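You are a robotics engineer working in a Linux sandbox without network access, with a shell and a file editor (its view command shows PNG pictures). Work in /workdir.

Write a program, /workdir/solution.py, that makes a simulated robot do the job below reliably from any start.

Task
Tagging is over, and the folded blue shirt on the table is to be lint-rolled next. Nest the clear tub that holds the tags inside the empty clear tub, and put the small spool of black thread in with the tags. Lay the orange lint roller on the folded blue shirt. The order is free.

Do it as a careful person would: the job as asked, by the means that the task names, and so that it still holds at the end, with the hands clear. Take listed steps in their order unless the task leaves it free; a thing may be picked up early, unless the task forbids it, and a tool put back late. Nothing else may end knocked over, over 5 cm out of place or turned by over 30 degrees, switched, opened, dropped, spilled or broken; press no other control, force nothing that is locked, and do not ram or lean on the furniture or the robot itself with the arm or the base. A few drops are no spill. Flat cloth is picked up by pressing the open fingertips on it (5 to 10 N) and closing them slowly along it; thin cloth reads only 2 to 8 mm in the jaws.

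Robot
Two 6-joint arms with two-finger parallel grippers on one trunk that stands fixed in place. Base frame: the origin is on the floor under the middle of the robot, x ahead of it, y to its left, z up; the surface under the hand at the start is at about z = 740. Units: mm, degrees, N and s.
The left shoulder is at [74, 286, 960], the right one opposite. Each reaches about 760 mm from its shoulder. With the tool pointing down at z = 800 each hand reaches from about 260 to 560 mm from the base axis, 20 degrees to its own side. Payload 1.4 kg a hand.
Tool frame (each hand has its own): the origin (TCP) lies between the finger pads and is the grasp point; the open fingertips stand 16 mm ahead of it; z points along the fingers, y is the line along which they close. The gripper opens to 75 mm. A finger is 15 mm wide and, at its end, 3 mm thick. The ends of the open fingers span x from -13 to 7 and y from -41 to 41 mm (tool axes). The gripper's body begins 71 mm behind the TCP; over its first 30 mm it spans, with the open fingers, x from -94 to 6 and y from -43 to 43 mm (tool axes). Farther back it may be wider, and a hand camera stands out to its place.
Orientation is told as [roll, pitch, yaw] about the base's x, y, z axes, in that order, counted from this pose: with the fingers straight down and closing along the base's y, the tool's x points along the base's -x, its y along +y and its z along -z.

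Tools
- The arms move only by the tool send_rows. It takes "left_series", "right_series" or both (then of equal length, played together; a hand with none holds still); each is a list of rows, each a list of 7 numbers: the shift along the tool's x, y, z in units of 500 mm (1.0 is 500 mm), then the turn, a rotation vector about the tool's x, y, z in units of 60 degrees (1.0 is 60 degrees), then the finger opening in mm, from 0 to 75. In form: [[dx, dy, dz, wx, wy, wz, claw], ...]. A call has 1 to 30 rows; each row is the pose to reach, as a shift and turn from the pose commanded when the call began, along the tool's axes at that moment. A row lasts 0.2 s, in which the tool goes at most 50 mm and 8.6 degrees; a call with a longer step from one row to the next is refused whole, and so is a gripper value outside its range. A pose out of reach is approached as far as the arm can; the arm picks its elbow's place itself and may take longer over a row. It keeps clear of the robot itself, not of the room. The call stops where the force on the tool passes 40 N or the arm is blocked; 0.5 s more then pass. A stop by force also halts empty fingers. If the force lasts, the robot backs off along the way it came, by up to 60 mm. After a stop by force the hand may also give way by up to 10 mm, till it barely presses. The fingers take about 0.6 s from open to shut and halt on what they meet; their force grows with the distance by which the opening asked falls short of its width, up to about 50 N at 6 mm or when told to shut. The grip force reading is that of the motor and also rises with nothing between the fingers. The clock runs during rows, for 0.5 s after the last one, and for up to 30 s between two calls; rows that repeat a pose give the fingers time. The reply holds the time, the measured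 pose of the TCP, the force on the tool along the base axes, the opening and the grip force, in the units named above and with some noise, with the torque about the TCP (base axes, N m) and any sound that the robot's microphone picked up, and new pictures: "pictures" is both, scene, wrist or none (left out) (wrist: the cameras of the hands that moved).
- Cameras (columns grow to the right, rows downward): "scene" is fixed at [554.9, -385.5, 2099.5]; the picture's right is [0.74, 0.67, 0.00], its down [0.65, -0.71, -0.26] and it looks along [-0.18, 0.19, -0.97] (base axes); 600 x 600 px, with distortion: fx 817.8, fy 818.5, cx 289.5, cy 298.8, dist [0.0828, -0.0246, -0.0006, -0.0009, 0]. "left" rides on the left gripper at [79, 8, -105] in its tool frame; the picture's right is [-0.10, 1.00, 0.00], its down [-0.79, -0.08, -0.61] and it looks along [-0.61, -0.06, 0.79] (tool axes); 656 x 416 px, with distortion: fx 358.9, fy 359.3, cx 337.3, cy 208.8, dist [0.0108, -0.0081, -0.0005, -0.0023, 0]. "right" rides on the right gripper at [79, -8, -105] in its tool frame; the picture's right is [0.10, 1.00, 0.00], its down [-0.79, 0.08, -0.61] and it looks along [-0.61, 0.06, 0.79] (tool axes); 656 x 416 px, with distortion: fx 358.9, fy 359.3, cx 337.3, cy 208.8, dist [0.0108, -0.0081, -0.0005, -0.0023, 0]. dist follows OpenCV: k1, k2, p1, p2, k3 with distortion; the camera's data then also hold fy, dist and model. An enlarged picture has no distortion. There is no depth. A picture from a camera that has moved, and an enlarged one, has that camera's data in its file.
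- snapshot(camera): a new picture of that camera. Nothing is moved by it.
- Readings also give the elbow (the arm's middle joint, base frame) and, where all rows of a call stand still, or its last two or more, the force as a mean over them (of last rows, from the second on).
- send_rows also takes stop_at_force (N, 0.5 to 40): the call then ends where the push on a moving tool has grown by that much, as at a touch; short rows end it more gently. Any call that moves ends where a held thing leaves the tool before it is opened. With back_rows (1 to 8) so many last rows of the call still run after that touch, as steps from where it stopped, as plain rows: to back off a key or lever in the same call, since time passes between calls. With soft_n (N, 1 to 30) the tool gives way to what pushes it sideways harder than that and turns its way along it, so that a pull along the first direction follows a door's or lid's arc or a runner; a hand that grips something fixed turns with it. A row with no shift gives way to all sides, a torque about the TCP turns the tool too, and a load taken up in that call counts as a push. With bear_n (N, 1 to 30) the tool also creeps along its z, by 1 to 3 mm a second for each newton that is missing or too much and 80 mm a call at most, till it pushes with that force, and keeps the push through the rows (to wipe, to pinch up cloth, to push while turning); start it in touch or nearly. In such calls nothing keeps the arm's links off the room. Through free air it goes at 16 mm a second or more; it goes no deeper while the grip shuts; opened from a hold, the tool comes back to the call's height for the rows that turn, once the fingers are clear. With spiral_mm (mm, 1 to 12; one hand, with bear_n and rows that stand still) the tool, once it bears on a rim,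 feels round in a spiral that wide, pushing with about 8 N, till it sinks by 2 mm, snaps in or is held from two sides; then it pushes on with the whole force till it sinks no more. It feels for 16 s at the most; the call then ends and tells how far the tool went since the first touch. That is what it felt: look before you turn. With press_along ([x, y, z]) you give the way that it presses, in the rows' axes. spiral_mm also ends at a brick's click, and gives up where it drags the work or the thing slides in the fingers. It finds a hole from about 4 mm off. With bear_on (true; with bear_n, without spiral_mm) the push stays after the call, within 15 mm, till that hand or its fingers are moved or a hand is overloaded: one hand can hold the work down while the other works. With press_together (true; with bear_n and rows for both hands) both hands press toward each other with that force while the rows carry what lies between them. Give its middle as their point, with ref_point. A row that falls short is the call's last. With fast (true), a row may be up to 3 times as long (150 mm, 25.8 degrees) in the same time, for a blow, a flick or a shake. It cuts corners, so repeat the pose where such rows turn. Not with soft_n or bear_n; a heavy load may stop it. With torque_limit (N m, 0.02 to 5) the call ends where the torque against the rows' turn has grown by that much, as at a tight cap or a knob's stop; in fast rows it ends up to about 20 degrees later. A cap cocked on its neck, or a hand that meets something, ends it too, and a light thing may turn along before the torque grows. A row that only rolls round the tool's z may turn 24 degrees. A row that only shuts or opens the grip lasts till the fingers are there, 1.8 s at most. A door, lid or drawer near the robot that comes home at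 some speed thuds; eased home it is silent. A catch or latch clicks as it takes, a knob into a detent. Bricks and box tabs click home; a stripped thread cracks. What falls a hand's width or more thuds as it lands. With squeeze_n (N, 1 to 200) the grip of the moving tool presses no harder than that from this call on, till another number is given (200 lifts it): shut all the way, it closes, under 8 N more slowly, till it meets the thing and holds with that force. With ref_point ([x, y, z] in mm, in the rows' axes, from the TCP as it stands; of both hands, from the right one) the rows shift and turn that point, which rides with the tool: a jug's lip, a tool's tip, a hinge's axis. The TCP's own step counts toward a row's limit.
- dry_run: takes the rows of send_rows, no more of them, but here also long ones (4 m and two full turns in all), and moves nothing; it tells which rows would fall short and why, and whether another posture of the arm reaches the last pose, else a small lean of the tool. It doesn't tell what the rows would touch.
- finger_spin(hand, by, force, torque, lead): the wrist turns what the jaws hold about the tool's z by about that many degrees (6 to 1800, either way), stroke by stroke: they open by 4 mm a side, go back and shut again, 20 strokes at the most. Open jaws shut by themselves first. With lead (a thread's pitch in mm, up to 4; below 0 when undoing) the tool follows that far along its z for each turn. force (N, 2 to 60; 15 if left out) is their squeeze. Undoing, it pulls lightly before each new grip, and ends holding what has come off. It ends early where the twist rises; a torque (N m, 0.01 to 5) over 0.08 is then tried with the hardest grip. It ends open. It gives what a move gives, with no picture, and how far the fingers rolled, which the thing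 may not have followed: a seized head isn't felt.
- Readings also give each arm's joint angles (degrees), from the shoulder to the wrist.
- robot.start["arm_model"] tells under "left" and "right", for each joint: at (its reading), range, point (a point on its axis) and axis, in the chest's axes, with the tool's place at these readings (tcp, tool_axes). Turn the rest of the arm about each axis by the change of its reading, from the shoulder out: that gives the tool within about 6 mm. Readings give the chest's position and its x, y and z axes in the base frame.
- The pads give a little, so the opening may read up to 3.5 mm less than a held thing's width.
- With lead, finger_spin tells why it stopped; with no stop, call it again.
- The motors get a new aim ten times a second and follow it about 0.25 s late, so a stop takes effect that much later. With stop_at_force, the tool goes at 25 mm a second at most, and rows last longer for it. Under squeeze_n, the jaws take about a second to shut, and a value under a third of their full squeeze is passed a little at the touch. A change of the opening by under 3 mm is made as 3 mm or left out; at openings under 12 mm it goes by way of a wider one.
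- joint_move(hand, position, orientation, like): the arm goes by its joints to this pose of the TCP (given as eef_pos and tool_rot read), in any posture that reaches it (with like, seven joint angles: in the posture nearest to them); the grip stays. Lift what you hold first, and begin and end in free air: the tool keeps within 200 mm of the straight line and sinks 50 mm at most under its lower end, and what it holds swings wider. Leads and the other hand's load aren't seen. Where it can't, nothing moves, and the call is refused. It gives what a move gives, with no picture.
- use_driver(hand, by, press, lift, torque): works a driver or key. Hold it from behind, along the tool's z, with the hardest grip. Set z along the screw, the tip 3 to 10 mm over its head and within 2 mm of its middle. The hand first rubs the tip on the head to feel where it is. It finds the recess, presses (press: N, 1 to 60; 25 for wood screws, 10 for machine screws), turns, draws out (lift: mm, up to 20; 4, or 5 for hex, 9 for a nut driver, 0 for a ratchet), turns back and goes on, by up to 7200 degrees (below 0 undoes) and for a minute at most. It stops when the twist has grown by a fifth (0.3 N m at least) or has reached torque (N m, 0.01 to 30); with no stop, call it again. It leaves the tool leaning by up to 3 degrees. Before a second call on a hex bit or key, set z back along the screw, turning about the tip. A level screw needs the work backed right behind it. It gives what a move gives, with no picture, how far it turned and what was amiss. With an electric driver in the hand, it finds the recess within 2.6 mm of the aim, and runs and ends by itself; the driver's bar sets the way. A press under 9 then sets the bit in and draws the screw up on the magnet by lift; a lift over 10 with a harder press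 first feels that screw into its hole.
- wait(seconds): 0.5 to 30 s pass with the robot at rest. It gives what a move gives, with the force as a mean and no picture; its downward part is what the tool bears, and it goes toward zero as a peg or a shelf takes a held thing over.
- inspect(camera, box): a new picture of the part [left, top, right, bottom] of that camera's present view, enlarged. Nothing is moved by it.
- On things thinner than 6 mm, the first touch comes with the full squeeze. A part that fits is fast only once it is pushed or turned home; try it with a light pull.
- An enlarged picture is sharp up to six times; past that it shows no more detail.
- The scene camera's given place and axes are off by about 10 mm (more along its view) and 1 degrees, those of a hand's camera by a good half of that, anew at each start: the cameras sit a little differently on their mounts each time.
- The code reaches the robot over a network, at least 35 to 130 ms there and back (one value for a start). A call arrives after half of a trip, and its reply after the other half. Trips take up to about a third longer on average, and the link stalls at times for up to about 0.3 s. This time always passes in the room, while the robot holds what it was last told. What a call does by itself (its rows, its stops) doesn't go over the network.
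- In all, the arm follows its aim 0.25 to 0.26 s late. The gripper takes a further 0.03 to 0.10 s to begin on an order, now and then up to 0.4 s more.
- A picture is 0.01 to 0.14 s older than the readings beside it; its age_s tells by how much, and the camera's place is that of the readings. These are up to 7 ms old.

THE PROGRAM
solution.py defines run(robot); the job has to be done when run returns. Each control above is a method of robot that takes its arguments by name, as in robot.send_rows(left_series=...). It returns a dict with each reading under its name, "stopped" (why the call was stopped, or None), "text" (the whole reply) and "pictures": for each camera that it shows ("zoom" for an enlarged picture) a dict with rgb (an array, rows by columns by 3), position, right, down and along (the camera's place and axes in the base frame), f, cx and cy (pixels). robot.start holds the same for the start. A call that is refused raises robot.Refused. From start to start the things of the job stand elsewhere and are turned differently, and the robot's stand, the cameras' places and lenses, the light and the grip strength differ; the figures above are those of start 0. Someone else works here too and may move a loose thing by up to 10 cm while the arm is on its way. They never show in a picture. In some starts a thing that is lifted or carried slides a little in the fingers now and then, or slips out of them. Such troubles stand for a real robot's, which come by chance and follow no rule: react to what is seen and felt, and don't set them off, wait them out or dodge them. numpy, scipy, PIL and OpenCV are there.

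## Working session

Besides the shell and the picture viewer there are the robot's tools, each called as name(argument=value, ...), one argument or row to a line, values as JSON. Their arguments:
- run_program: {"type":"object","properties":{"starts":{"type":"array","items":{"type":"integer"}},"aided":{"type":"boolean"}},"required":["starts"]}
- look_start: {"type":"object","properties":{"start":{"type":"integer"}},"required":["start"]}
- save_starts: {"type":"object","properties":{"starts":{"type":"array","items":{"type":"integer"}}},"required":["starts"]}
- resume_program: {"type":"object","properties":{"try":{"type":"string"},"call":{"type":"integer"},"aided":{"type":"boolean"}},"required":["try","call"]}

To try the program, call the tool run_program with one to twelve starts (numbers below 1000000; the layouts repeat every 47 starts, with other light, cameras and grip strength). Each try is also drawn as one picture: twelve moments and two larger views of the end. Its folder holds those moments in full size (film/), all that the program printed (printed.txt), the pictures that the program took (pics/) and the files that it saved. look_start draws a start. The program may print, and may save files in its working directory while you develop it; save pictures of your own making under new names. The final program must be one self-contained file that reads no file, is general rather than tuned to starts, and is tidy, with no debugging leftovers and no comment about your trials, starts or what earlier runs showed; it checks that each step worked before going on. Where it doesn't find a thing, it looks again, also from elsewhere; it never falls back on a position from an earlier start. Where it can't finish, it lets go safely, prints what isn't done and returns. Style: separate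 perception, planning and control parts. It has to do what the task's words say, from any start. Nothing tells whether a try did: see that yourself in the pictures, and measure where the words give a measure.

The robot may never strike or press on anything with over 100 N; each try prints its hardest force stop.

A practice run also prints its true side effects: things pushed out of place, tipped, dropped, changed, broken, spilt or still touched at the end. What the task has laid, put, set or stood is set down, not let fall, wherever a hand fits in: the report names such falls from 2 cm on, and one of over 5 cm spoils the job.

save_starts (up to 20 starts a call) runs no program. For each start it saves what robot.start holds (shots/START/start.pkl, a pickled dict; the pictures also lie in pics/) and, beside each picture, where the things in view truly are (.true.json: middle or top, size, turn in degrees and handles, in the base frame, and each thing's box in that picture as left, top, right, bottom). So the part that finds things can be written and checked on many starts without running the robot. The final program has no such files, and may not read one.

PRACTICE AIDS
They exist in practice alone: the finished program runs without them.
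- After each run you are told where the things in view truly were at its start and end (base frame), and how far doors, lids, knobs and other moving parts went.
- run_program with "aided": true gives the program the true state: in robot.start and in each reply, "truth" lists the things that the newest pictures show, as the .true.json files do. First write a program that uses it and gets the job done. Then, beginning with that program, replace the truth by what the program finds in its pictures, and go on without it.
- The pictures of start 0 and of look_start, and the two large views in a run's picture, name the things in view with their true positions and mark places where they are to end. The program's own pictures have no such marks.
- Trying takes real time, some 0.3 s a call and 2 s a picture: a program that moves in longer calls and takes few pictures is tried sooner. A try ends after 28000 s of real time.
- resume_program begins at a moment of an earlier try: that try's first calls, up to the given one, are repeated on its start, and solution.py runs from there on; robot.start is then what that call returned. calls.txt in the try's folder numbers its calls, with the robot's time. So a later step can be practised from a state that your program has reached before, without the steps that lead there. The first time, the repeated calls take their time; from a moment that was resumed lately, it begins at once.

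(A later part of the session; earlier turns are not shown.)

```bash
cd /workdir && cat parts/25_fit.py parts/28_hand.py parts/35_layout.py
```

```text
# ======================================================================================
# Perception: fitting the edges of a known shape
# ======================================================================================

@dataclass
class Edges:
    """Points on a thing's edges, each with the edge's direction and the way to its paler side."""
    points: np.ndarray
    along: np.ndarray
    paler: np.ndarray

    @staticmethod
    def join(parts):
        return Edges(*(np.concatenate([getattr(part, name) for part in parts])
                       for name in ("points", "along", "paler")))

    def part(self, index):
        return Edges(self.points[index], self.along[index], self.paler[index])

    def moved(self, pose):
        return Edges(transform(pose, self.points), self.along @ pose[:3, :3].T, self.paler @ pose[:3, :3].T)


@dataclass
class Fit:
    pose: np.ndarray
    share: float = 0.0      # of the edge points in view, the share that lies on an edge of the picture
    in_view: float = 0.0    # the share of the edge points that is in view


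ON_TABLE = np.eye(6)[:, [0, 1, 5]]
UPRIGHT = np.eye(6)[:, [0, 1, 2, 5]]
FREE = np.eye(6)


def rounded_outline(half_x, half_y, radius, z, count):
    """Evenly spaced points of a rounded rectangle, with their outward normals."""
    core = np.array([half_x - radius, half_y - radius])
    angles = np.concatenate([np.linspace(k, k + 1, 24) for k in range(4)]) * np.pi / 2
    corners = np.repeat(core * [[1, 1], [-1, 1], [-1, -1], [1, -1]], 24, axis=0)
    path = corners + radius * np.stack([np.cos(angles), np.sin(angles)], axis=1)
    path, angles = np.vstack([path, path[:1]]), np.append(angles, 2 * np.pi)
    length = np.concatenate([[0.0], np.cumsum(np.linalg.norm(np.diff(path, axis=0), axis=1) + 1e-9)])
    at = (np.arange(count) + 0.5) / count * length[-1]
    angles = np.interp(at, length, angles)
    points = np.stack([np.interp(at, length, path[:, 0]), np.interp(at, length, path[:, 1]), np.full(count, z)], axis=1)
    return points, np.stack([np.cos(angles), np.sin(angles), np.zeros(count)], axis=1)


def ring_edges(ring, count, pale_inside):
    points, outward = rounded_outline(*ring, count)
    return Edges(points, np.cross(UP, outward), -outward if pale_inside else outward)


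def project_edges(view, edges, pose):
    """Pixels of the edge points, and their normals in the picture, pointing to the paler side."""
    pixels = view.project(transform(pose, edges.points))
    along = unit(view.project(transform(pose, edges.points + edges.along)) - pixels)
    paler = view.project(transform(pose, edges.points + edges.paler)) - pixels
    normals = np.stack([-along[:, 1], along[:, 0]], axis=1)
    return pixels, normals * np.sign(np.sum(normals * paler, axis=1))[:, None]


def find_edges(view, image, edges, pose, reach_mm, least):
    """For each edge point, how far along its normal the picture grows paler, and how sharply."""
    pixels, normals = project_edges(view, edges, pose)
    scale = view.pixels_per_mm(transform(pose, edges.points))
    reach = np.maximum(reach_mm * scale, 2.0)
    offsets = reach[:, None] * np.linspace(-1, 1, 21)
    sideways = np.stack([-normals[:, 1], normals[:, 0]], axis=1)[:, None]
    spots = pixels[:, None] + offsets[..., None] * normals[:, None]
    half = np.clip(0.6 * scale, 1.0, 2.0)[:, None, None] * normals[:, None]
    rise = np.mean([sample(image, spots + side * sideways + half) - sample(image, spots + side * sideways - half)
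                    for side in (-2.0, 0.0, 2.0)], axis=0)
    peaks = (rise[:, 1:-1] >= rise[:, :-2]) & (rise[:, 1:-1] > rise[:, 2:])
    liking = np.where(peaks, np.minimum(rise[:, 1:-1], 4 * least), 0.0) * (1 - 0.6 * np.linspace(-0.9, 0.9, 19) ** 2)
    index, best = np.arange(len(pixels)), 1 + np.argmax(liking, axis=1)
    before, at, after = (rise[index, best + k] for k in (-1, 0, 1))
    between = np.clip(0.5 * (after - before) / np.maximum(2 * at - before - after, 1e-6), -0.5, 0.5)
    visible = view.sees(pixels, 4) & view.sees(spots[:, 0]) & view.sees(spots[:, -1])
    found = visible & (liking.max(axis=1) > 0) & (at > least)
    return pixels, normals, offsets[index, best] + between * reach / 10, reach, visible, found


def fit_edges(view, image, shape, pose, freedom=ON_TABLE, reaches=(4.0, 3.0, 2.0, 1.5, 1.5), least=0.05):
    """Moves the pose till the edges of `shape(pose)` lie on the image's.

    The columns of `freedom` are the steps that it may take; the shorter one is, the more it is held back.
    """
    steps = freedom.T * [1.0, 1.0, 1.0, 0.01, 0.01, 0.01]
    total = np.zeros(len(steps))
    for reach_mm in reaches:
        edges = shape(pose)
        pixels, normals, offsets, reach, _, found = find_edges(view, image, edges, pose, reach_mm, least)
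        if found.sum() < 12:
            return Fit(pose)
        motions = [view.project(transform(stepped(pose, step), edges.points)) - pixels for step in steps]
        slopes = np.sum(np.array(motions) * normals, axis=2).T[found]
        change, weight = np.zeros(len(steps)), np.ones(len(slopes))
        for _ in range(4):
            weighted = slopes * weight[:, None]
            change = np.linalg.solve(weighted.T @ slopes + 0.05 * np.eye(len(steps)),
                                     weighted.T @ offsets[found] - 0.05 * total)
            weight = 1 / (1 + ((offsets[found] - slopes @ change) / (0.25 * reach[found])) ** 2) ** 1.5
        pose, total = stepped(pose, change @ steps), total + change
    _, _, offsets, reach, visible, found = find_edges(view, image, shape(pose), pose, 1.5, least)
    close = found & (np.abs(offsets) < 0.6 * reach)
    return Fit(pose, close.sum() / max(visible.sum(), 1), visible.mean())


def edge_evidence(view, image, edges, poses, blur_px, cap):
    """For many poses at once: the mean capped rise of the image across the edges."""
    smooth = blur(image, blur_px)
    rises = np.dstack(np.gradient(smooth)[::-1]) * (2.5 * blur_px)
    scores = []
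    for chunk in np.array_split(np.asarray(poses), max(1, len(poses) * len(edges.points) // 150000)):
        local = inverse(view.pose) @ chunk
        at, ahead, paler = (view.pixels(points @ local[:, :3, :3].transpose(0, 2, 1) + local[:, None, :3, 3])
                            for points in (edges.points, edges.points + edges.along, edges.points + edges.paler))
        normals = unit((ahead - at)[..., ::-1] * [-1, 1])
        normals *= np.sign(np.sum(normals * (paler - at), axis=-1, keepdims=True))
        rise = np.clip(np.sum(sample(rises, at) * normals, axis=-1) / cap, -0.5, 1.0)
        visible = view.sees(at)
        scores.append((rise * visible).sum(axis=1) / np.maximum(visible.sum(axis=1), 0.3 * len(edges.points)))
    return np.concatenate(scores)


def poses_around(pose, shifts, turns=((0.0, 0.0, 0.0),)):
    """The pose with every combination of the given shifts and turns about its own origin."""
    shifts = np.asarray(shifts, float)
    poses = np.tile(np.eye(4), (len(turns), len(shifts), 1, 1))
    poses[:, :, :3, :3] = (turn(np.asarray(turns, float)) @ pose[:3, :3])[:, None]
    poses[:, :, :3, 3] = pose[:3, 3] + shifts
    return poses.reshape(-1, 4, 4)


def lattice(*axes):
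    """All points of a lattice; each axis is given as (half range, step)."""
    values = [np.arange(-int(half / step), int(half / step) + 1) * step for half, step in axes]
    return np.array(list(itertools.product(*values)), float)


# ======================================================================================
# Perception: the hand in its own camera
# ======================================================================================

# A finger, in tool axes: its back as (thickness, z) at x = 7, and the far edge of its pad as (x, z).
FINGER_BACK = np.array([[1.8, 15.0], [2.8, 10.0], [4.2, 3.0], [5.6, -5.0], [8.0, -13.0], [12.0, -23.0],
                        [16.5, -35.0], [20.5, -45.0], [22.7, -51.0], [23.0, -57.0]])
FINGER_PAD = np.array([[5.0, 17.0], [-5.0, 16.7], [-8.5, 15.3], [-18.0, 3.5], [-25.5, -9.0], [-32.0, -20.0],
                       [-37.0, -31.0]])
WIDE_OPEN = 75.0


def finger_lines(gap, side):
    back = np.stack([np.full(len(FINGER_BACK), 7.0), side * (gap / 2 + FINGER_BACK[:, 0]), FINGER_BACK[:, 1]], axis=1)
    pad = np.stack([FINGER_PAD[:, 0], np.full(len(FINGER_PAD), side * gap / 2), FINGER_PAD[:, 1]], axis=1)
    return back, pad


def line_edges(corners, paler, spacing):
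    parts = []
    for start, end in zip(corners[:-1], corners[1:]):
        count = max(1, int(round(np.linalg.norm(end - start) / spacing)))
        points = start + (np.arange(count)[:, None] + 0.5) / count * (end - start)
        parts.append(Edges(points, np.tile(unit(end - start), (count, 1)), np.tile(paler, (count, 1))))
    return Edges.join(parts)


def open_finger_edges():
    parts = []
    for side in (-1, 1):
        back, pad = finger_lines(WIDE_OPEN, side)
        parts += [line_edges(back[:-1], [0.0, side, 0.0], 1.5), line_edges(pad[:-1], [0.0, -side, 0.0], 1.5)]
    return Edges.join(parts)


def find_open_fingers(view, told_tool):
    """Where the tool truly is, for the view's pose, as its open fingers show."""
    edges, image = open_finger_edges(), view.redness()
    along = view.pose[:3, :3]
    poses = poses_around(told_tool, lattice((14, 1.0), (14, 1.0), (22, 2.0)) @ along.T)
    best = poses[np.argmax(edge_evidence(view, image, edges.part(np.s_[::3]), poses, 2.5, 0.5))]
    return fit_edges(view, blur(image, 0.7), lambda _: edges, best, FREE[:, :3], (2.0, 1.5, 1.0, 1.0), 0.12)


def fill_hull(view, mask, points):
    local = transform(inverse(view.pose), points)
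    pixels = view.pixels(local[local[:, 2] > 15.0])
    if len(pixels) >= 3:
        cv2.fillConvexPoly(mask, cv2.convexHull(np.rint(pixels).astype(np.int32)), 1)


def block_body(view, points):
    """Marks what a body with these corner points hides."""
    mask = np.zeros_like(view.blocked)
    fill_hull(view, mask, points)
    view.blocked |= cv2.dilate(mask, disc(5))


def block_fingers(view, tool, gap):
    """Marks what the fingers and the gripper's body hide."""
    mask = np.zeros_like(view.blocked)
    for side in (-1, 1):
        back, pad = finger_lines(gap, side)
        pad = np.vstack([pad, [[-60.0, side * gap / 2, -60.0]]])
        for top, bottom in ((18.0, -5.1), (4.0, -23.1), (-8.0, -61.0)):
            part = np.vstack([back, pad, back * [1, 0, 1] + [0, side * gap / 2, 0]])
            fill_hull(view, mask, transform(tool, part[(part[:, 2] <= top) & (part[:, 2] >= bottom)]))
    body = [(x, y, z) for x in (7.0, -90.0) for y in (-gap / 2 - 24, gap / 2 + 24) for z in (-58.0, -80.0)]
    fill_hull(view, mask, transform(tool, body))
    fill_hull(view, mask, transform(tool, [(x, y, z) for x in (7.0, -90.0) for y in (-45, 45) for z in (-58.0, -80.0)]))
    view.blocked |= cv2.dilate(mask, disc(5))



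# ======================================================================================
# Perception: the layout, a dict from each thing's name to its pose (for the shirt, its outline)
# ======================================================================================

WORK_AREA = Grid([30.0, -820.0], [980.0, 780.0], 2.0)
BODIES = {"tag tub": Tub.body(), "empty tub": Tub.body(), "spool": Spool.body(), "roller": Roller.body()}


def bodies_of(layout):
    return [transform(pose, BODIES[name]) for name, pose in layout.items() if name in BODIES]


def grid_around(pose, half):
    return Grid(pose[:2, 3] - half, pose[:2, 3] + half, 2.0)


def best_fit(fits, least):
    return max((fit for fit in fits if fit.share > least and fit.in_view > 0.3), key=lambda fit: fit.share, default=None)


def find_level_tubs(view, grid):
    """The tubs that stand level, singly or nested, and how well the picture bears out the one with the tags."""
    found, fits, share = {}, [], 0.0
    for pose in Tub.places(view, grid):
        single = Tub.fit(view, pose, 20.0)
        if Tub.dark_share(view, single.pose) < 0.08:
            fits.append((single, {"empty tub": single.pose}))
        else:
            nest = Tub.match(view, pose, 20.0, (0.0, Tub.NESTED_RISE))
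            fits += [(single, {"tag tub": single.pose}),
                     (nest, {"empty tub": nest.pose, "tag tub": raised(nest.pose, Tub.NESTED_RISE)})]
    note("tubs", [(list(tubs), fit.pose[:2, 3], fit.share, fit.in_view) for fit, tubs in fits if fit.share > 0.7])
    fits = [(fit, tubs) for fit, tubs in fits if fit.share > max(0.8, 1.0 - 0.3 * fit.in_view) and fit.in_view > 0.35]
    nest_bonus = 0.04 * (grid is WORK_AREA and all("tag tub" in tubs for _, tubs in fits))
    for fit, tubs in sorted(fits, key=lambda item: -item[0].share - nest_bonus * len(item[1])):
        if all(gap_between(fit.pose, pose)[0] > 110.0 for pose in found.values()) and not set(tubs) & set(found):
            found.update(tubs)
            share = fit.share if "tag tub" in tubs else share
    return found, share


def find_tubs(view, grid, before):
    """Both tubs. Unless they plainly stand apart, a tag tub that lies askew is looked for as well."""
    found, share = find_level_tubs(view, grid)
    likely, nested = {**before, **found}, len(found) == 2 and tubs_are_nested(found)
    if not {"tag tub", "empty tub"} <= set(likely) or (len(found) == 2 and share > 0.85 and not nested):
        return found
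    searches = ((likely["tag tub"], 9.0), (levelled(likely["tag tub"], TABLE_Z + 24.0), 38.0))
    upper, lower = max((Tub.fit_pair(view, pose, likely["empty tub"], span) for pose, span in searches),
                       key=lambda fits: fits[0].share + fits[1].share)
    note("pair", upper.pose[:3, 3], np.degrees(tilt_of(upper.pose)), upper.share, upper.in_view, lower.pose[:2, 3], lower.share, lower.in_view)
    if nested and (upper.share < share + 0.07 or upper.pose[2, 3] < TABLE_Z + Tub.NESTED_RISE + 4.0):
        return found
    if upper.share > max(share + 0.04, 0.78) and upper.in_view > 0.35 and Tub.dark_share(view, upper.pose) > 0.08:
        found["tag tub"] = upper.pose
        if lower.share > 0.75:
            found["empty tub"] = lower.pose
    return found


def is_inside(spool, tub):
    x, y, _ = transform(inverse(tub), spool[:3, 3])
    return rounded_distance(x, y, *Tub.FLANGE_IN[:3]) < -6.0


def find_spool(view, grid, tub):
    """On the table or in the tub. There a standing spool is given a head start, as the wall and the tags blur its edges."""
    fits = Spool.search(view, grid)
    if tub is not None:
        floor = tub @ flat_pose(0.0, 0.0, 0.0, Tub.TAGS_Z - TABLE_Z)
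        inside = [Fit(floor @ fit.pose, fit.share + 0.1 * Spool.stands(fit.pose), fit.in_view)
                  for fit in Spool.search(view.in_frame(floor), grid_around(np.eye(4), 120.0))]
        fits = [fit for fit in fits if not is_inside(fit.pose, tub)] + [fit for fit in inside if is_inside(fit.pose, tub)]
    note("spool", [(fit.pose[:3, 3], Spool.stands(fit.pose), fit.share) for fit in sorted(fits, key=lambda fit: -fit.share)[:3]])
    fit = best_fit(fits, 0.68)
    return {"spool": fit.pose} if fit else {}


def find_roller(view, grid):
    fit = best_fit([fit for fit in Roller.search(view, grid) if Roller.handle_evidence(view, fit.pose) > 0.13], 0.62)
    note("roller", fit and (fit.pose[:2, 3], fit.share, Roller.handle_evidence(view, fit.pose)))
    return {"roller": fit.pose} if fit else {}


def find_things(view, grid, names, before):
    """Those of the named things that the view shows within the grid; `before` is the layout as last known."""
    found = find_tubs(view, grid, before) if {"tag tub", "empty tub"} & set(names) else {}
    if "spool" in names:
        found.update(find_spool(view, grid, {**before, **found}.get("tag tub")))
    if "roller" in names:
        found.update(find_roller(view, grid))
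    if "shirt" in names:
        found["shirt"] = Shirt.search(view, grid, found.get("roller"))
    return {name: pose for name, pose in found.items() if pose is not None}


def confirm(view, name, layout):
    """The thing's exact pose if a hand's view shows it about where the layout has it, else None."""
    pose, (kind, least) = layout[name], {"spool": (Spool, 0.55), "roller": (Roller, 0.55)}.get(name, (Tub, 0.8))
    if name == "tag tub" and Tub.is_askew(pose) and "empty tub" in layout:
        fit = Tub.fit_pair(view, pose, layout["empty tub"], 9.0)[0]
    else:
        fit = kind.fit(view, pose, 12.0)
    note("confirm", name, (inverse(pose) @ fit.pose)[:3, 3], np.degrees(gap_between(pose, fit.pose)[1]), fit.share, fit.in_view)
    if kind is not Roller:
        least -= 0.12 * is_near(fit.pose, pose, 4.0, 2.0)
        return fit.pose if fit.share > least and fit.in_view > 0.2 else None
    note("handle", Roller.handle_evidence(view, pose))
    if fit.share > least and fit.in_view > 0.6:
        return shifted(pose, fit.pose[:3, 3] - pose[:3, 3])
    return pose if Roller.frame_shows(view, pose) else None


def tubs_are_nested(layout):
    x, y, z = transform(inverse(layout["empty tub"]), layout["tag tub"][:3, 3])
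    return np.hypot(x, y) < 8.0 and z < Tub.NESTED_RISE + 5.0 and tilt_of(layout["tag tub"]) < rad(5)


def spool_is_with_tags(layout):
    return is_inside(layout["spool"], layout["tag tub"])


def roller_is_on_shirt(layout):
    return layout["shirt"].depth_of(transform(layout["roller"], Roller.FEET)).min() > 5.0


class SceneCamera:
    """The fixed camera. Its first survey sets the map that all poses refer to."""

    PART = 0.35

    def __init__(self, robot):
        self.robot, self.lens = robot, View(robot.start["pictures"]["scene"])
        self.size = np.array([self.lens.width, self.lens.height])
        self.view = self.cast = self.table = self.base = None

    def _enlarged(self, corner):
        """A part of the picture; its upper left corner is given in shares of the whole."""
        corner = np.clip(corner, 0.0, 1.0 - self.PART)
        box = np.rint([corner * self.size, (corner + self.PART) * self.size]).astype(int)
        return self.robot.inspect(camera="scene", box=box.ravel().tolist())["pictures"]["zoom"]

    def glance(self, pose):
        """An enlarged view of what lies round this pose."""
        view = View(self._enlarged(self.lens.project(pose[:3, 3], self.view.pose) / self.size - self.PART / 2))
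        view.pose = self.view.pose
        return view.balanced(self.cast)

    def survey(self, before):
        view = stitch([self._enlarged(corner) for corner in itertools.product(np.linspace(0.0, 1.0 - self.PART, 3), repeat=2)])
        if self.view is None:
            self.cast = colour_cast(view)
            heights = (Tub.seeming_height(view, pose) for pose in Tub.places(view.balanced(self.cast), WORK_AREA))
            heights = list(itertools.islice(filter(None, heights), 2)) or [TABLE_Z]
            view.pose = raised(view.pose, TABLE_Z - np.mean(heights))
            self.base = Platform.search(view)
        else:
            view.balanced(self.cast).pose = self.view.pose
        layout = find_things(view, WORK_AREA, THINGS, before)
        self.view, self.table = view, TableMap(view, bodies_of(layout))
        return layout

    def bare_table(self, room, lifted=np.zeros((0, 3))):
        """A test of which points lie over bare table, with that much room, once the body `lifted` is gone."""
        bare = wood_mask(self.view).astype(np.uint8)
        gone = np.zeros_like(bare)
        fill_hull(self.view, gone, lifted)
        bare, seen = WORK_AREA.render(self.view, bare | cv2.dilate(gone, disc(6)), TABLE_Z)
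        bare = cv2.morphologyEx(bare * seen, cv2.MORPH_CLOSE, disc(2))
        bare = cv2.erode(bare, disc(room / WORK_AREA.step), borderValue=0)
        return lambda points: sample(bare, WORK_AREA.cells(points)) > 0
```

```bash
cd /workdir && cat parts/30_things.py
```

```text
# ======================================================================================
# Perception: the things of the job
# ======================================================================================

def cylinder_edges(radius, low, high, eye, spacing, pale_inside=True, rims="outline"):
    """The outline of a cylinder about z as seen from `eye`, or its side lines with the rims that face the eye."""
    sign = 1.0 if pale_inside else -1.0
    bearing, spread = np.arctan2(eye[1], eye[0]), np.arccos(min(radius / max(np.hypot(*eye[:2]), 1e-6), 1.0))
    parts = []
    for angle in (bearing - spread, bearing + spread) if spread > 0 and high - low > 2 * spacing else ():
        outward = np.array([np.cos(angle), np.sin(angle), 0.0])
        parts.append(line_edges(radius * outward + np.outer([low + 1, high - 1], UP), -sign * outward, spacing))
    angles = np.linspace(0, 2 * np.pi, int(2 * np.pi * radius / spacing), endpoint=False)
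    outward = np.stack([np.cos(angles), np.sin(angles), 0 * angles], axis=1)
    side_shows = np.abs(wrap(angles - bearing)) < spread
    for z, facing in ((low, -1.0), (high, 1.0)):
        cap_shows = facing * (eye[2] - z) > 0
        keep = {"outline": side_shows != cap_shows, "facing": side_shows, "none": side_shows & False}[rims]
        inward = np.where(side_shows[:, None], -facing * UP, -outward)
        parts.append(Edges((radius * outward + z * UP)[keep], np.cross(UP, outward)[keep], sign * inward[keep]))
    return Edges.join(parts)


def eye_in(pose, view):
    return transform(inverse(pose), view.pose[:3, 3])


def match_shape(layers, kernels, grid, half_size, yaws, count, spacing):
    """The places and turns at which kernels, given as functions of (x, y), best match the rendered layers."""
    cells = int(half_size / grid.step)
    x, y = np.meshgrid(*[np.arange(-cells, cells + 1) * grid.step] * 2)
    best, best_yaw = np.full(layers[0].shape, -np.inf, np.float32), np.zeros(layers[0].shape)
    for yaw in yaws:
        along, across = x * np.cos(yaw) + y * np.sin(yaw), y * np.cos(yaw) - x * np.sin(yaw)
        score = sum(cv2.filter2D(layer, -1, kernel(along, across).astype(np.float32), borderType=cv2.BORDER_CONSTANT)
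                    for layer, kernel in zip(layers, kernels))
        best_yaw[score > best] = yaw
        best = np.maximum(best, score)
    found = []
    for _ in range(count):
        _, score, _, cell = cv2.minMaxLoc(best)
        found.append((*grid.place(cell), best_yaw[cell[::-1]]))
        cv2.circle(best, cell, int(spacing / grid.step), -1e9, -1)
    return found


def contrast(bright, dark):
    return bright / bright.sum() - dark / dark.sum()


def rounded_distance(x, y, half_x, half_y, radius):
    dx, dy = np.abs(x) - half_x + radius, np.abs(y) - half_y + radius
    return np.hypot(np.maximum(dx, 0), np.maximum(dy, 0)) + np.minimum(np.maximum(dx, dy), 0) - radius


def level_layer(view, image, grid, z, low, high):
    """The image on the level z, scaled so that `low` to `high` becomes 0 to 1."""
    scale = view.focal[0] / (view.pose[2, 3] - z)
    layer, seen = grid.render(view, blur(image, 0.35 * grid.step * scale), z)
    return (np.clip((layer - low) / (high - low), 0.0, 1.0) * seen).astype(np.float32)


def settle(view, image, shape, pose, shifts, turns, blur_mm, cap):
    """The pose near the given one whose edges the image bears out best."""
    edges = shape(pose)
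    skip = max(1, len(edges.points) // 110)
    poses = poses_around(pose, shifts, turns)
    blur_px = max(1.0, blur_mm * float(view.pixels_per_mm(pose[:3, 3])))
    return poses[np.argmax(edge_evidence(view, image, edges.part(np.s_[::skip]), poses, blur_px, cap))]


def level_shifts(half, step):
    return lattice((half, step), (half, step), (0, 1))


def yaw_turns(half_degrees, step_degrees):
    return rad(lattice((0, 1), (0, 1), (half_degrees, step_degrees)))


class Tub:
    """Origin under the middle of the base; x across, y along the tub. Rings: half x, half y, corner radius, z."""

    FLANGE_OUT, FLANGE_IN = (62.5, 89.5, 30.9, 51.0), (58.1, 85.2, 26.2, 49.5)
    LEDGE_OUT, LEDGE_IN = (59.7, 86.8, 28.2, 36.6), (54.1, 81.2, 22.3, 35.0)
    BASE = (45.5, 72.5, 14.0, 1.0)
    HEIGHT, NESTED_RISE, TAGS_Z = 51.0, 16.0, 8.0
    EDGES = Edges.join([ring_edges(ring, 71, pale_inside) for ring, pale_inside in
                        ((FLANGE_OUT, True), (FLANGE_IN, False), (LEDGE_OUT, True), (LEDGE_IN, False))])

    @staticmethod
    def shape(_):
        return Tub.EDGES

    @staticmethod
    def sight(eye, points):
        """For rays from the eye through the points: the layers of plastic on each, and whether it may meet the tags."""
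        slope_x, slope_y = ((points[..., axis] - eye[..., axis]) / (points[..., 2] - eye[..., 2]) for axis in (0, 1))

        def inside(ring, z):
            x, y = eye[..., 0] + slope_x * (z - eye[..., 2]), eye[..., 1] + slope_y * (z - eye[..., 2])
            return 0.5 - 0.5 * np.tanh(rounded_distance(x, y, *ring[:3]) / 1.1)

        rings = (Tub.FLANGE_OUT, Tub.FLANGE_IN, Tub.LEDGE_OUT, Tub.LEDGE_IN, Tub.BASE)
        flange, mouth, ledge, throat, base = (inside(ring, ring[3]) for ring in rings)
        layers = flange - mouth + ledge - throat + 0.3 * np.maximum(np.maximum(mouth, throat), base)
        return layers, np.maximum(base, inside(Tub.BASE, 24.0)) > 0.15

    @staticmethod
    def cuts(count):
        """Rows of points across the rim, from inside to outside."""
        rim, outward = rounded_outline(*Tub.FLANGE_OUT, count)
        return rim[:, None] + np.arange(-24.0, 20.1, 1.2)[:, None] * outward[:, None]

    @staticmethod
    def rim_agreement(view, image, poses, cuts, sights, lag):
        """How each cut across the rim of a tub at each pose bears out the sights along it, and whether it counts.

        What is compared is the change of whiteness over `lag` samples; a cut counts if it shows against the wood.
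        """
        layers, tags = zip(*sights)
        pixels = view.project(placed(poses, cuts.reshape(-1, 3))).reshape(len(poses), *cuts.shape[:2], 2)
        usable, whiteness = view.sees(pixels) & (sum(tags) == 0), sample(image, pixels)
        seen, expected = ((values[..., lag:] - values[..., :-lag]) * (usable[..., lag:] & usable[..., :-lag])
                          for values in (whiteness, 1 - 0.5 ** sum(layers)))
        power = np.sum(expected ** 2, axis=-1)
        agreement = np.sum(seen * expected, axis=-1) / np.sqrt((np.sum(seen ** 2, axis=-1) + 0.02) * (power + 0.01))
        return agreement, (power > 0.3) & (whiteness[..., -1] < WOOD_WHITENESS)

    @staticmethod
    def best_match(poses, agreement, counts):
        best = np.argmax(np.sum(np.maximum(agreement, 0.0) ** 2, axis=1))
        return Fit(poses[best], agreement[best, counts[best]].sum() / max(counts[best].sum(), 12), counts[best].mean())

    @staticmethod
    def match(view, pose, span, rises=(0.0,)):
        """The level pose near the given one at which tubs, stacked at these rises, best explain the picture."""
        image, cuts, fit = blur(view.whiteness(), 0.7), Tub.cuts(48), Fit(pose)
        for shifts, turns, lag in ((level_shifts(span, 2.5), yaw_turns(2, 2), 4),
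                                   (level_shifts(3.0, 1.0), yaw_turns(3, 1), 3),
                                   (level_shifts(1.0, 0.5), yaw_turns(0.5, 0.5), 3)):
            poses, eye = poses_around(fit.pose, shifts, turns), eye_in(fit.pose, view)
            sights = [Tub.sight(eye - rise * UP, cuts - rise * UP) for rise in rises]
            fit = Tub.best_match(poses, *Tub.rim_agreement(view, image, poses, cuts, sights, lag))
        return fit

    @staticmethod
    def fit_pair(view, upper, lower, span):
        """Fits two tubs at once: one near `upper` that may lie at any slant, and one on the table near `lower`."""
        image, rim = blur(view.whiteness(), 0.7), flat_pose(0.0, 0.0, 0.0, Tub.HEIGHT)

        def varied(pose, steps):
            poses = np.tile(pose @ rim, (len(steps), 1, 1))
            poses[:, :3, :3] = turn(steps[:, 3:]) @ pose[:3, :3]
            poses[:, :3, 3] += steps[:, :3]
            return poses @ inverse(rim)

        def agreements(steps, cuts, lag):
            pair = varied(upper, steps[:6].T), varied(lower, (ON_TABLE @ steps[6:]).T)
            frames = [np.linalg.inv(poses) for poses in pair]
            for poses in pair:
                sights = [Tub.sight(placed(frame, view.pose[None, :3, 3])[:, None].astype(np.float32),
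                                    placed(frame @ poses, cuts.reshape(-1, 3)).reshape(-1, *cuts.shape).astype(np.float32))
                          for frame in frames]
                yield (poses, *Tub.rim_agreement(view, image, poses, cuts, sights, lag))

        def misfit(steps):
            return -sum(np.sum(np.maximum(part, 0.0) ** 2, axis=1) for _, part, _ in agreements(steps, Tub.cuts(24), 4))

        spans = span * np.array([1.0, 1.0, 0.8, *rad([0.8, 0.8, 0.55]), 0.45, 0.45, rad(0.3)])
        best = min((differential_evolution(misfit, np.stack([-spans, spans], axis=1), maxiter=120, tol=0.002, seed=seed,
                                           mutation=(0.4, 0.9), recombination=0.9, polish=False, updating="deferred",
                                           vectorized=True) for seed in range(3)), key=lambda result: result.fun)
        return [Tub.best_match(*parts) for parts in agreements(best.x[:, None], Tub.cuts(48), 3)]

    @staticmethod
    def is_askew(pose):
        return tilt_of(pose) > rad(0.1)

    @staticmethod
    def fit_held(view, pose, tool):
        """Fits a tub that hangs in the fingers, where it may have swung about the pinch and slid a little."""
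        image, pinch = view.blueness(), drawn_back(tool, -10.0)
        in_pinch = inverse(pinch) @ pose
        edges = Tub.EDGES.moved(in_pinch)
        poses = pinch @ np.array([make_pose(turn(swing)) for swing in rad(lattice((27, 1.5), (18, 1.5), (0, 1)))])
        best = poses[np.argmax(edge_evidence(view, image, edges.part(np.s_[::2]), poses, 2.5, 0.12))]
        freedom = np.kron(np.eye(2), tool[:3, :3]) * [0.15, 0.1, 0.15, 0.5, 0.5, 0.15]
        fit = fit_edges(view, blur(image, 0.7), lambda _: edges, best, freedom)
        return Fit(fit.pose @ in_pinch, fit.share, fit.in_view)

    @staticmethod
    def fit(view, pose, span):
        """Fits a tub that stands on the table or, if the pose is that high, in the other tub."""
        return Tub.match(view, pose, span, (0.0, -Tub.NESTED_RISE) if pose[2, 3] > TABLE_Z + 8.0 else (0.0,))

    @staticmethod
    def seeming_height(view, pose):
        """The height at which a single tub near this pose stands by its size in the picture, or None."""
        rough = Tub.match(view, pose, 12.0)
        if rough.share < 0.5 or rough.in_view < 0.35:
            return None
        sight = view.pose[:3, 3] - raised(rough.pose, Tub.HEIGHT)[:3, 3]
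        fits = [Tub.match(view, shifted(rough.pose, rise * sight / sight[2]), 2.5) for rise in np.arange(-48, 49, 6.0)]
        best = max(fits, key=lambda fit: fit.share)
        exact = fit_edges(view, blur(view.whiteness(), 0.7), Tub.shape, best.pose, UPRIGHT, (2.0, 1.5, 1.5))
        note("height", best.pose[:3, 3], best.share, best.in_view, exact.pose[2, 3], exact.share)
        return exact.pose[2, 3] if best.share > 0.88 else None

    @staticmethod
    def places(view, grid):
        """The likeliest poses of tubs on the table."""
        def band(outer, inner):
            def kernel(x, y):
                off = np.abs(rounded_distance(x, y, *((np.array(outer) + inner)[:3] / 2)))
                return contrast(np.exp(-(off / 2.5) ** 2), np.exp(-(off / 8.0) ** 2))
            return kernel

        layers = [level_layer(view, view.whiteness(), grid, TABLE_Z + z, -0.75, -0.15) for z in (50.0, 36.0)]
        kernels = [band(Tub.FLANGE_OUT, Tub.FLANGE_IN), band(Tub.LEDGE_OUT, Tub.LEDGE_IN)]
        return [flat_pose(*place) for place in match_shape(layers, kernels, grid, 115, rad(np.arange(0, 180, 4.0)), 5, 60)]

    @staticmethod
    def dark_share(view, pose):
        """How much of the tub's floor is covered by black tags."""
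        pixels = view.project(transform(pose, lattice((36, 2), (62, 2), (0, 1)) + Tub.TAGS_Z * UP))
        colours = sample(view.log_rgb, pixels)[view.sees(pixels)]
        return float(np.mean((colours[:, 0] < 4.45) & (colours[:, 2] - colours[:, 0] > -0.2))) if len(colours) else 0.0

    @staticmethod
    def body():
        return np.vstack([rounded_outline(*ring, 36)[0] for ring in (Tub.FLANGE_OUT, Tub.LEDGE_OUT, Tub.BASE)])


class Spool:
    """Origin in its middle; z along its axis."""

    RADIUS, HALF, FLANGE, THREAD, HOLE = 14.0, 21.3, 2.2, 12.2, 3.4

    @staticmethod
    def standing(x, y, floor=TABLE_Z):
        return flat_pose(x, y, 0.0, floor + Spool.HALF)

    @staticmethod
    def lying(x, y, yaw, floor=TABLE_Z):
        return flat_pose(x, y, yaw, floor + Spool.RADIUS) @ make_pose(turn([0.0, np.pi / 2, 0.0]))

    @staticmethod
    def stands(pose):
        return abs(pose[2, 2]) > 0.7

    @staticmethod
    def edges(view, pose):
        eye, inner = eye_in(pose, view), Spool.HALF - Spool.FLANGE
        parts = [cylinder_edges(Spool.RADIUS, low, high, eye, 1.8)
                 for low, high in ((inner, Spool.HALF), (-Spool.HALF, -inner))]
        parts.append(cylinder_edges(Spool.THREAD, -inner, inner, eye, 2.5, False, "none"))
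        if abs(unit(eye)[2]) > 0.5:
            parts.append(ring_edges((Spool.HOLE,) * 3 + (np.sign(eye[2]) * Spool.HALF,), 14, False))
        edges = Edges.join(parts)
        sight = edges.points[:, None] + np.arange(1.0, 60.0, 0.7)[:, None] * unit(eye - edges.points)[:, None]
        radial, axial = np.hypot(sight[..., 0], sight[..., 1]), np.abs(sight[..., 2])
        solid = (axial < Spool.HALF - 0.1) & (radial < np.where(axial > inner, Spool.RADIUS - 0.1, Spool.THREAD - 0.3))
        shows = ~solid.any(axis=1)
        return edges.part(shows)

    @staticmethod
    def fit(view, pose, span):
        def shape(at):
            return Spool.edges(view, at)

        image = view.paleness()
        turns = yaw_turns(0, 1) if Spool.stands(pose) else yaw_turns(12, 4)
        pose = settle(view, image, shape, pose, level_shifts(span, 1.0), turns, 0.8, 0.4)
        return fit_edges(view, blur(image, 0.7), shape, pose, ON_TABLE, (2.0, 1.5, 1.5, 1.0), 0.12)

    @staticmethod
    def search(view, grid):
        def top(x, y):
            r = np.hypot(x, y)
            return contrast((r > 5) & (r < 12.5), (r > 15.5) & (r < 20)) + 0.5 * contrast((r > 5) & (r < 8), r < 3)

        def thread(x, y):
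            return contrast((np.abs(x) < 17) & (np.abs(y) < 10), rounded_distance(x, y, 28, 22, 6) < 0)

        def flanges(x, y):
            return contrast((np.abs(np.abs(x) - 21) < 3) & (np.abs(y) < 12), rounded_distance(x, y, 30, 22, 6) < 0)

        pale = level_layer(view, view.paleness(), grid, TABLE_Z + 2 * Spool.HALF, 4.0, 5.3)
        poses = [Spool.standing(x, y) for x, y, _ in match_shape([pale], [top], grid, 22, [0.0], 8, 25)]
        layers = [level_layer(view, image, grid, TABLE_Z + Spool.RADIUS, *span)
                  for image, span in ((view.redness(), (4.7, 4.0)), (view.paleness(), (4.5, 5.2)))]
        places = match_shape(layers, [thread, flanges], grid, 38, rad(np.arange(0, 180, 15.0)), 6, 30)
        poses += [Spool.lying(*place) for place in places]
        return [Spool.fit(view, pose, 6.0) for pose in poses]

    @staticmethod
    def body():
        return np.vstack([rounded_outline(*[Spool.RADIUS] * 3, z, 10)[0] for z in (-Spool.HALF, 0.0, Spool.HALF)])


class Roller:
    """As it lies: origin on the table under the middle of the roll; x toward the handle."""

    RADIUS, HALF_ROLL, NECK, MIDDLE = 23.5, 51.5, 81.0, 85.0
    ARCH = np.array([[0, 23.5], [71, 35.0], [84, 37.0], [100, 36.0], [120, 32.0], [140, 25.0], [160, 16.5], [185, 7.0]])
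    HANDLE = np.array([[84, 14.5], [90, 12.4], [98, 11.9], [118, 13.2], [146, 14.8], [172, 13.0], [186, 9.5], [192, 4]])
    FORK = np.array([[0, 56.5], [21, 56.5], [34, 55.5], [42, 53.5], [49, 50.5], [55, 46], [60, 40], [68, 25], [71, 8]])
    FEET = np.array([[0.0, -HALF_ROLL, 0.0], [0.0, HALF_ROLL, 0.0], [185.0, 0.0, 0.0]])
    ROLL = make_pose(turn([np.pi / 2, 0.0, 0.0]), (0.0, 0.0, RADIUS))

    @staticmethod
    def on_axis(x, y):
        return np.stack(np.broadcast_arrays(x, y, np.interp(x, *Roller.ARCH.T)), axis=-1)

    @staticmethod
    def roll_edges(view, pose):
        eye = eye_in(pose @ Roller.ROLL, view)
        edges = cylinder_edges(Roller.RADIUS, -Roller.HALF_ROLL, Roller.HALF_ROLL, eye, 2.0, rims="facing")
        return edges.moved(Roller.ROLL)

    @staticmethod
    def outline_evidence(view, pose, line, lift, unseen):
        """How clearly the colour changes along a line (x, y) of the frame and its mirror image."""
        edges = Edges.join([line_edges(Roller.on_axis(line[:, 0], side * line[:, 1]) + lift * UP, [1.0, side, 0.0], 2.0)
                            for side in (-1, 1)])
        scale = float(view.pixels_per_mm(pose[:3, 3]))
        pixels, normals = project_edges(view, edges, pose)
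        cuts = pixels[:, None] + normals[:, None] * scale * np.arange(-4, 4.1)[:, None]
        colours, visible = sample(blur(view.log_rgb, 0.5 * scale), cuts), view.sees(pixels)
        step = np.linalg.norm(colours[:, 2:] - colours[:, :-2], axis=-1).max(axis=1)
        return float(np.minimum(step[visible], 0.3).mean()) if visible.mean() > 0.3 else unseen

    @staticmethod
    def handle_evidence(view, pose):
        return Roller.outline_evidence(view, pose, Roller.HANDLE, 0.0, 0.08)

    @staticmethod
    def frame_shows(view, pose):
        """Whether handle and fork are where the pose has them; for a close view that misses the roll."""
        return min(Roller.handle_evidence(view, pose), Roller.outline_evidence(view, pose, Roller.FORK[3:], 9.0, 0.3)) > 0.22

    @staticmethod
    def fit(view, pose, span):
        def shape(at):
            return Roller.roll_edges(view, at)

        image = view.paleness()
        pose = settle(view, image, shape, pose, level_shifts(span, 1.5), yaw_turns(6, 2), 1.2, 0.3)
        return fit_edges(view, blur(image, 0.7), shape, pose, ON_TABLE, (3.0, 2.5, 2.0, 1.5), 0.08)

    @staticmethod
    def search(view, grid):
        def roll(x, y):
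            return contrast((np.abs(x) < 20) & (np.abs(y) < 48), rounded_distance(x, y, 36, 62, 8) < 0)

        pale = level_layer(view, view.paleness(), grid, TABLE_Z + Roller.RADIUS + 6, 4.6, 5.3)
        fits = []
        for place in match_shape([pale], [roll], grid, 72, rad(np.arange(0, 180, 7.5)), 5, 40):
            fit = Roller.fit(view, flat_pose(*place), 9.0)
            fit.pose = max((fit.pose, fit.pose @ flat_pose(0, 0, np.pi, 0)), key=lambda at: Roller.handle_evidence(view, at))
            fits.append(fit)
        return fits

    @staticmethod
    def body():
        roll = np.vstack([rounded_outline(*[Roller.RADIUS] * 3, z, 10)[0] for z in np.linspace(-59, 59, 7)])
        frame = [Roller.on_axis(line[:, 0], side * line[:, 1]) + lift * UP
                 for line in (Roller.HANDLE, Roller.FORK) for side in (-1, 1) for lift in (0.0, 10.0)]
        return np.vstack([transform(Roller.ROLL, roll)] + frame)


class Platform:
    """The dark slab that bears the robot's arms, in the base frame. It overhangs the table just higher than a tub."""

    MIDDLE, HALF, BOTTOM, TOP = np.array([41.5, 0.0]), np.array([120.5, 433.0]), 795.0, 860.0

    @staticmethod
    def edges(view, base):
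        eye, parts = eye_in(base, view), []
        corners = Platform.MIDDLE + Platform.HALF * [[1, -1], [1, 1], [-1, 1], [-1, -1]]
        for start, end in zip(corners, np.roll(corners, -1, axis=0)):
            outward = np.cross(unit([*(end - start), 0.0]), UP)
            z = Platform.BOTTOM if (eye[:2] - start) @ outward[:2] > 0 else Platform.TOP
            parts.append(line_edges(np.array([[*start, z], [*end, z]]), outward, 6.0))
        return Edges.join(parts)

    @staticmethod
    def search(view):
        """The robot's base frame as the slab's outline shows it, or None."""
        def shape(at):
            return Platform.edges(view, at)

        def ends(at):
            edges = shape(at)
            return edges.part(np.abs(edges.paler[:, 1]) > 0.5)

        image = blur(view.lightness(), 0.7)
        base = settle(view, image, shape, np.eye(4), lattice((66, 2), (0, 1), (0, 1)), yaw_turns(3, 0.25), 2.0, 0.3)
        base = settle(view, image, ends, base, lattice((0, 1), (70, 1), (0, 1)), yaw_turns(0, 1), 2.0, 0.3)
        fit = fit_edges(view, image, shape, base, ON_TABLE, (4.0, 3.0, 2.0, 2.0), 0.1)
        ends_found = find_edges(view, image, ends(fit.pose), fit.pose, 5.0, 0.1)[-1].sum()
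        note("platform", fit.pose[:2, 3], np.degrees(yaw_of(fit.pose)), fit.share, fit.in_view, ends_found)
        return fit.pose if fit.share > 0.3 and ends_found > 12 else None


@dataclass
class Shirt:
    outline: np.ndarray

    TOP = TABLE_Z + 4.0

    def depth_of(self, points):
        """How far inside the outline each point lies."""
        outline = self.outline.astype(np.float32)
        return np.array([cv2.pointPolygonTest(outline, (float(x), float(y)), True) for x, y in points[:, :2]])

    def middle(self):
        moments = cv2.moments(self.outline.astype(np.float32))
        return np.array([moments["m10"], moments["m01"]]) / moments["m00"]

    @staticmethod
    def search(view, grid, roller):
        """The large blue patch with dark trim that has the most table round it; the roller may lie across it."""
        cover = np.zeros_like(view.blocked)
        if roller is not None:
            fill_hull(view, cover, transform(roller, Roller.body()))
        layers, seen = grid.render(view, np.dstack([blur(view.log_rgb, 1.5), wood_mask(view), cover]), Shirt.TOP)
        white, green = layers[..., 2] - layers[..., 0], layers[..., 1] - layers[..., 0]
        covered = layers[..., 4] > 0.5
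        blue = cv2.morphologyEx((seen & ~covered & (white > 0.11) & (green < 0.24)).astype(np.uint8), cv2.MORPH_OPEN, disc(2))
        count, labels = cv2.connectedComponents(cv2.morphologyEx(blue | covered, cv2.MORPH_CLOSE, disc(14 / grid.step)))
        best, best_wood = None, 0.3
        for cells in filter(len, (np.argwhere((labels == label) & (blue > 0)) for label in range(1, count))):
            hull = cv2.convexHull(cells[:, ::-1].astype(np.int32))
            if not 25000 < cv2.contourArea(hull) * grid.step ** 2 < 80000:
                continue
            patch = cv2.fillConvexPoly(np.zeros_like(blue), hull, 1)
            around = cv2.dilate(patch, disc(16 / grid.step)) > patch
            wood = float(np.mean(layers[..., 3][around & seen] > 0.5))
            if wood > best_wood and np.mean(white[patch > 0] > 0.38) > 0.03:
                best, best_wood = Shirt(grid.place(hull[:, 0])), wood
        return best
```

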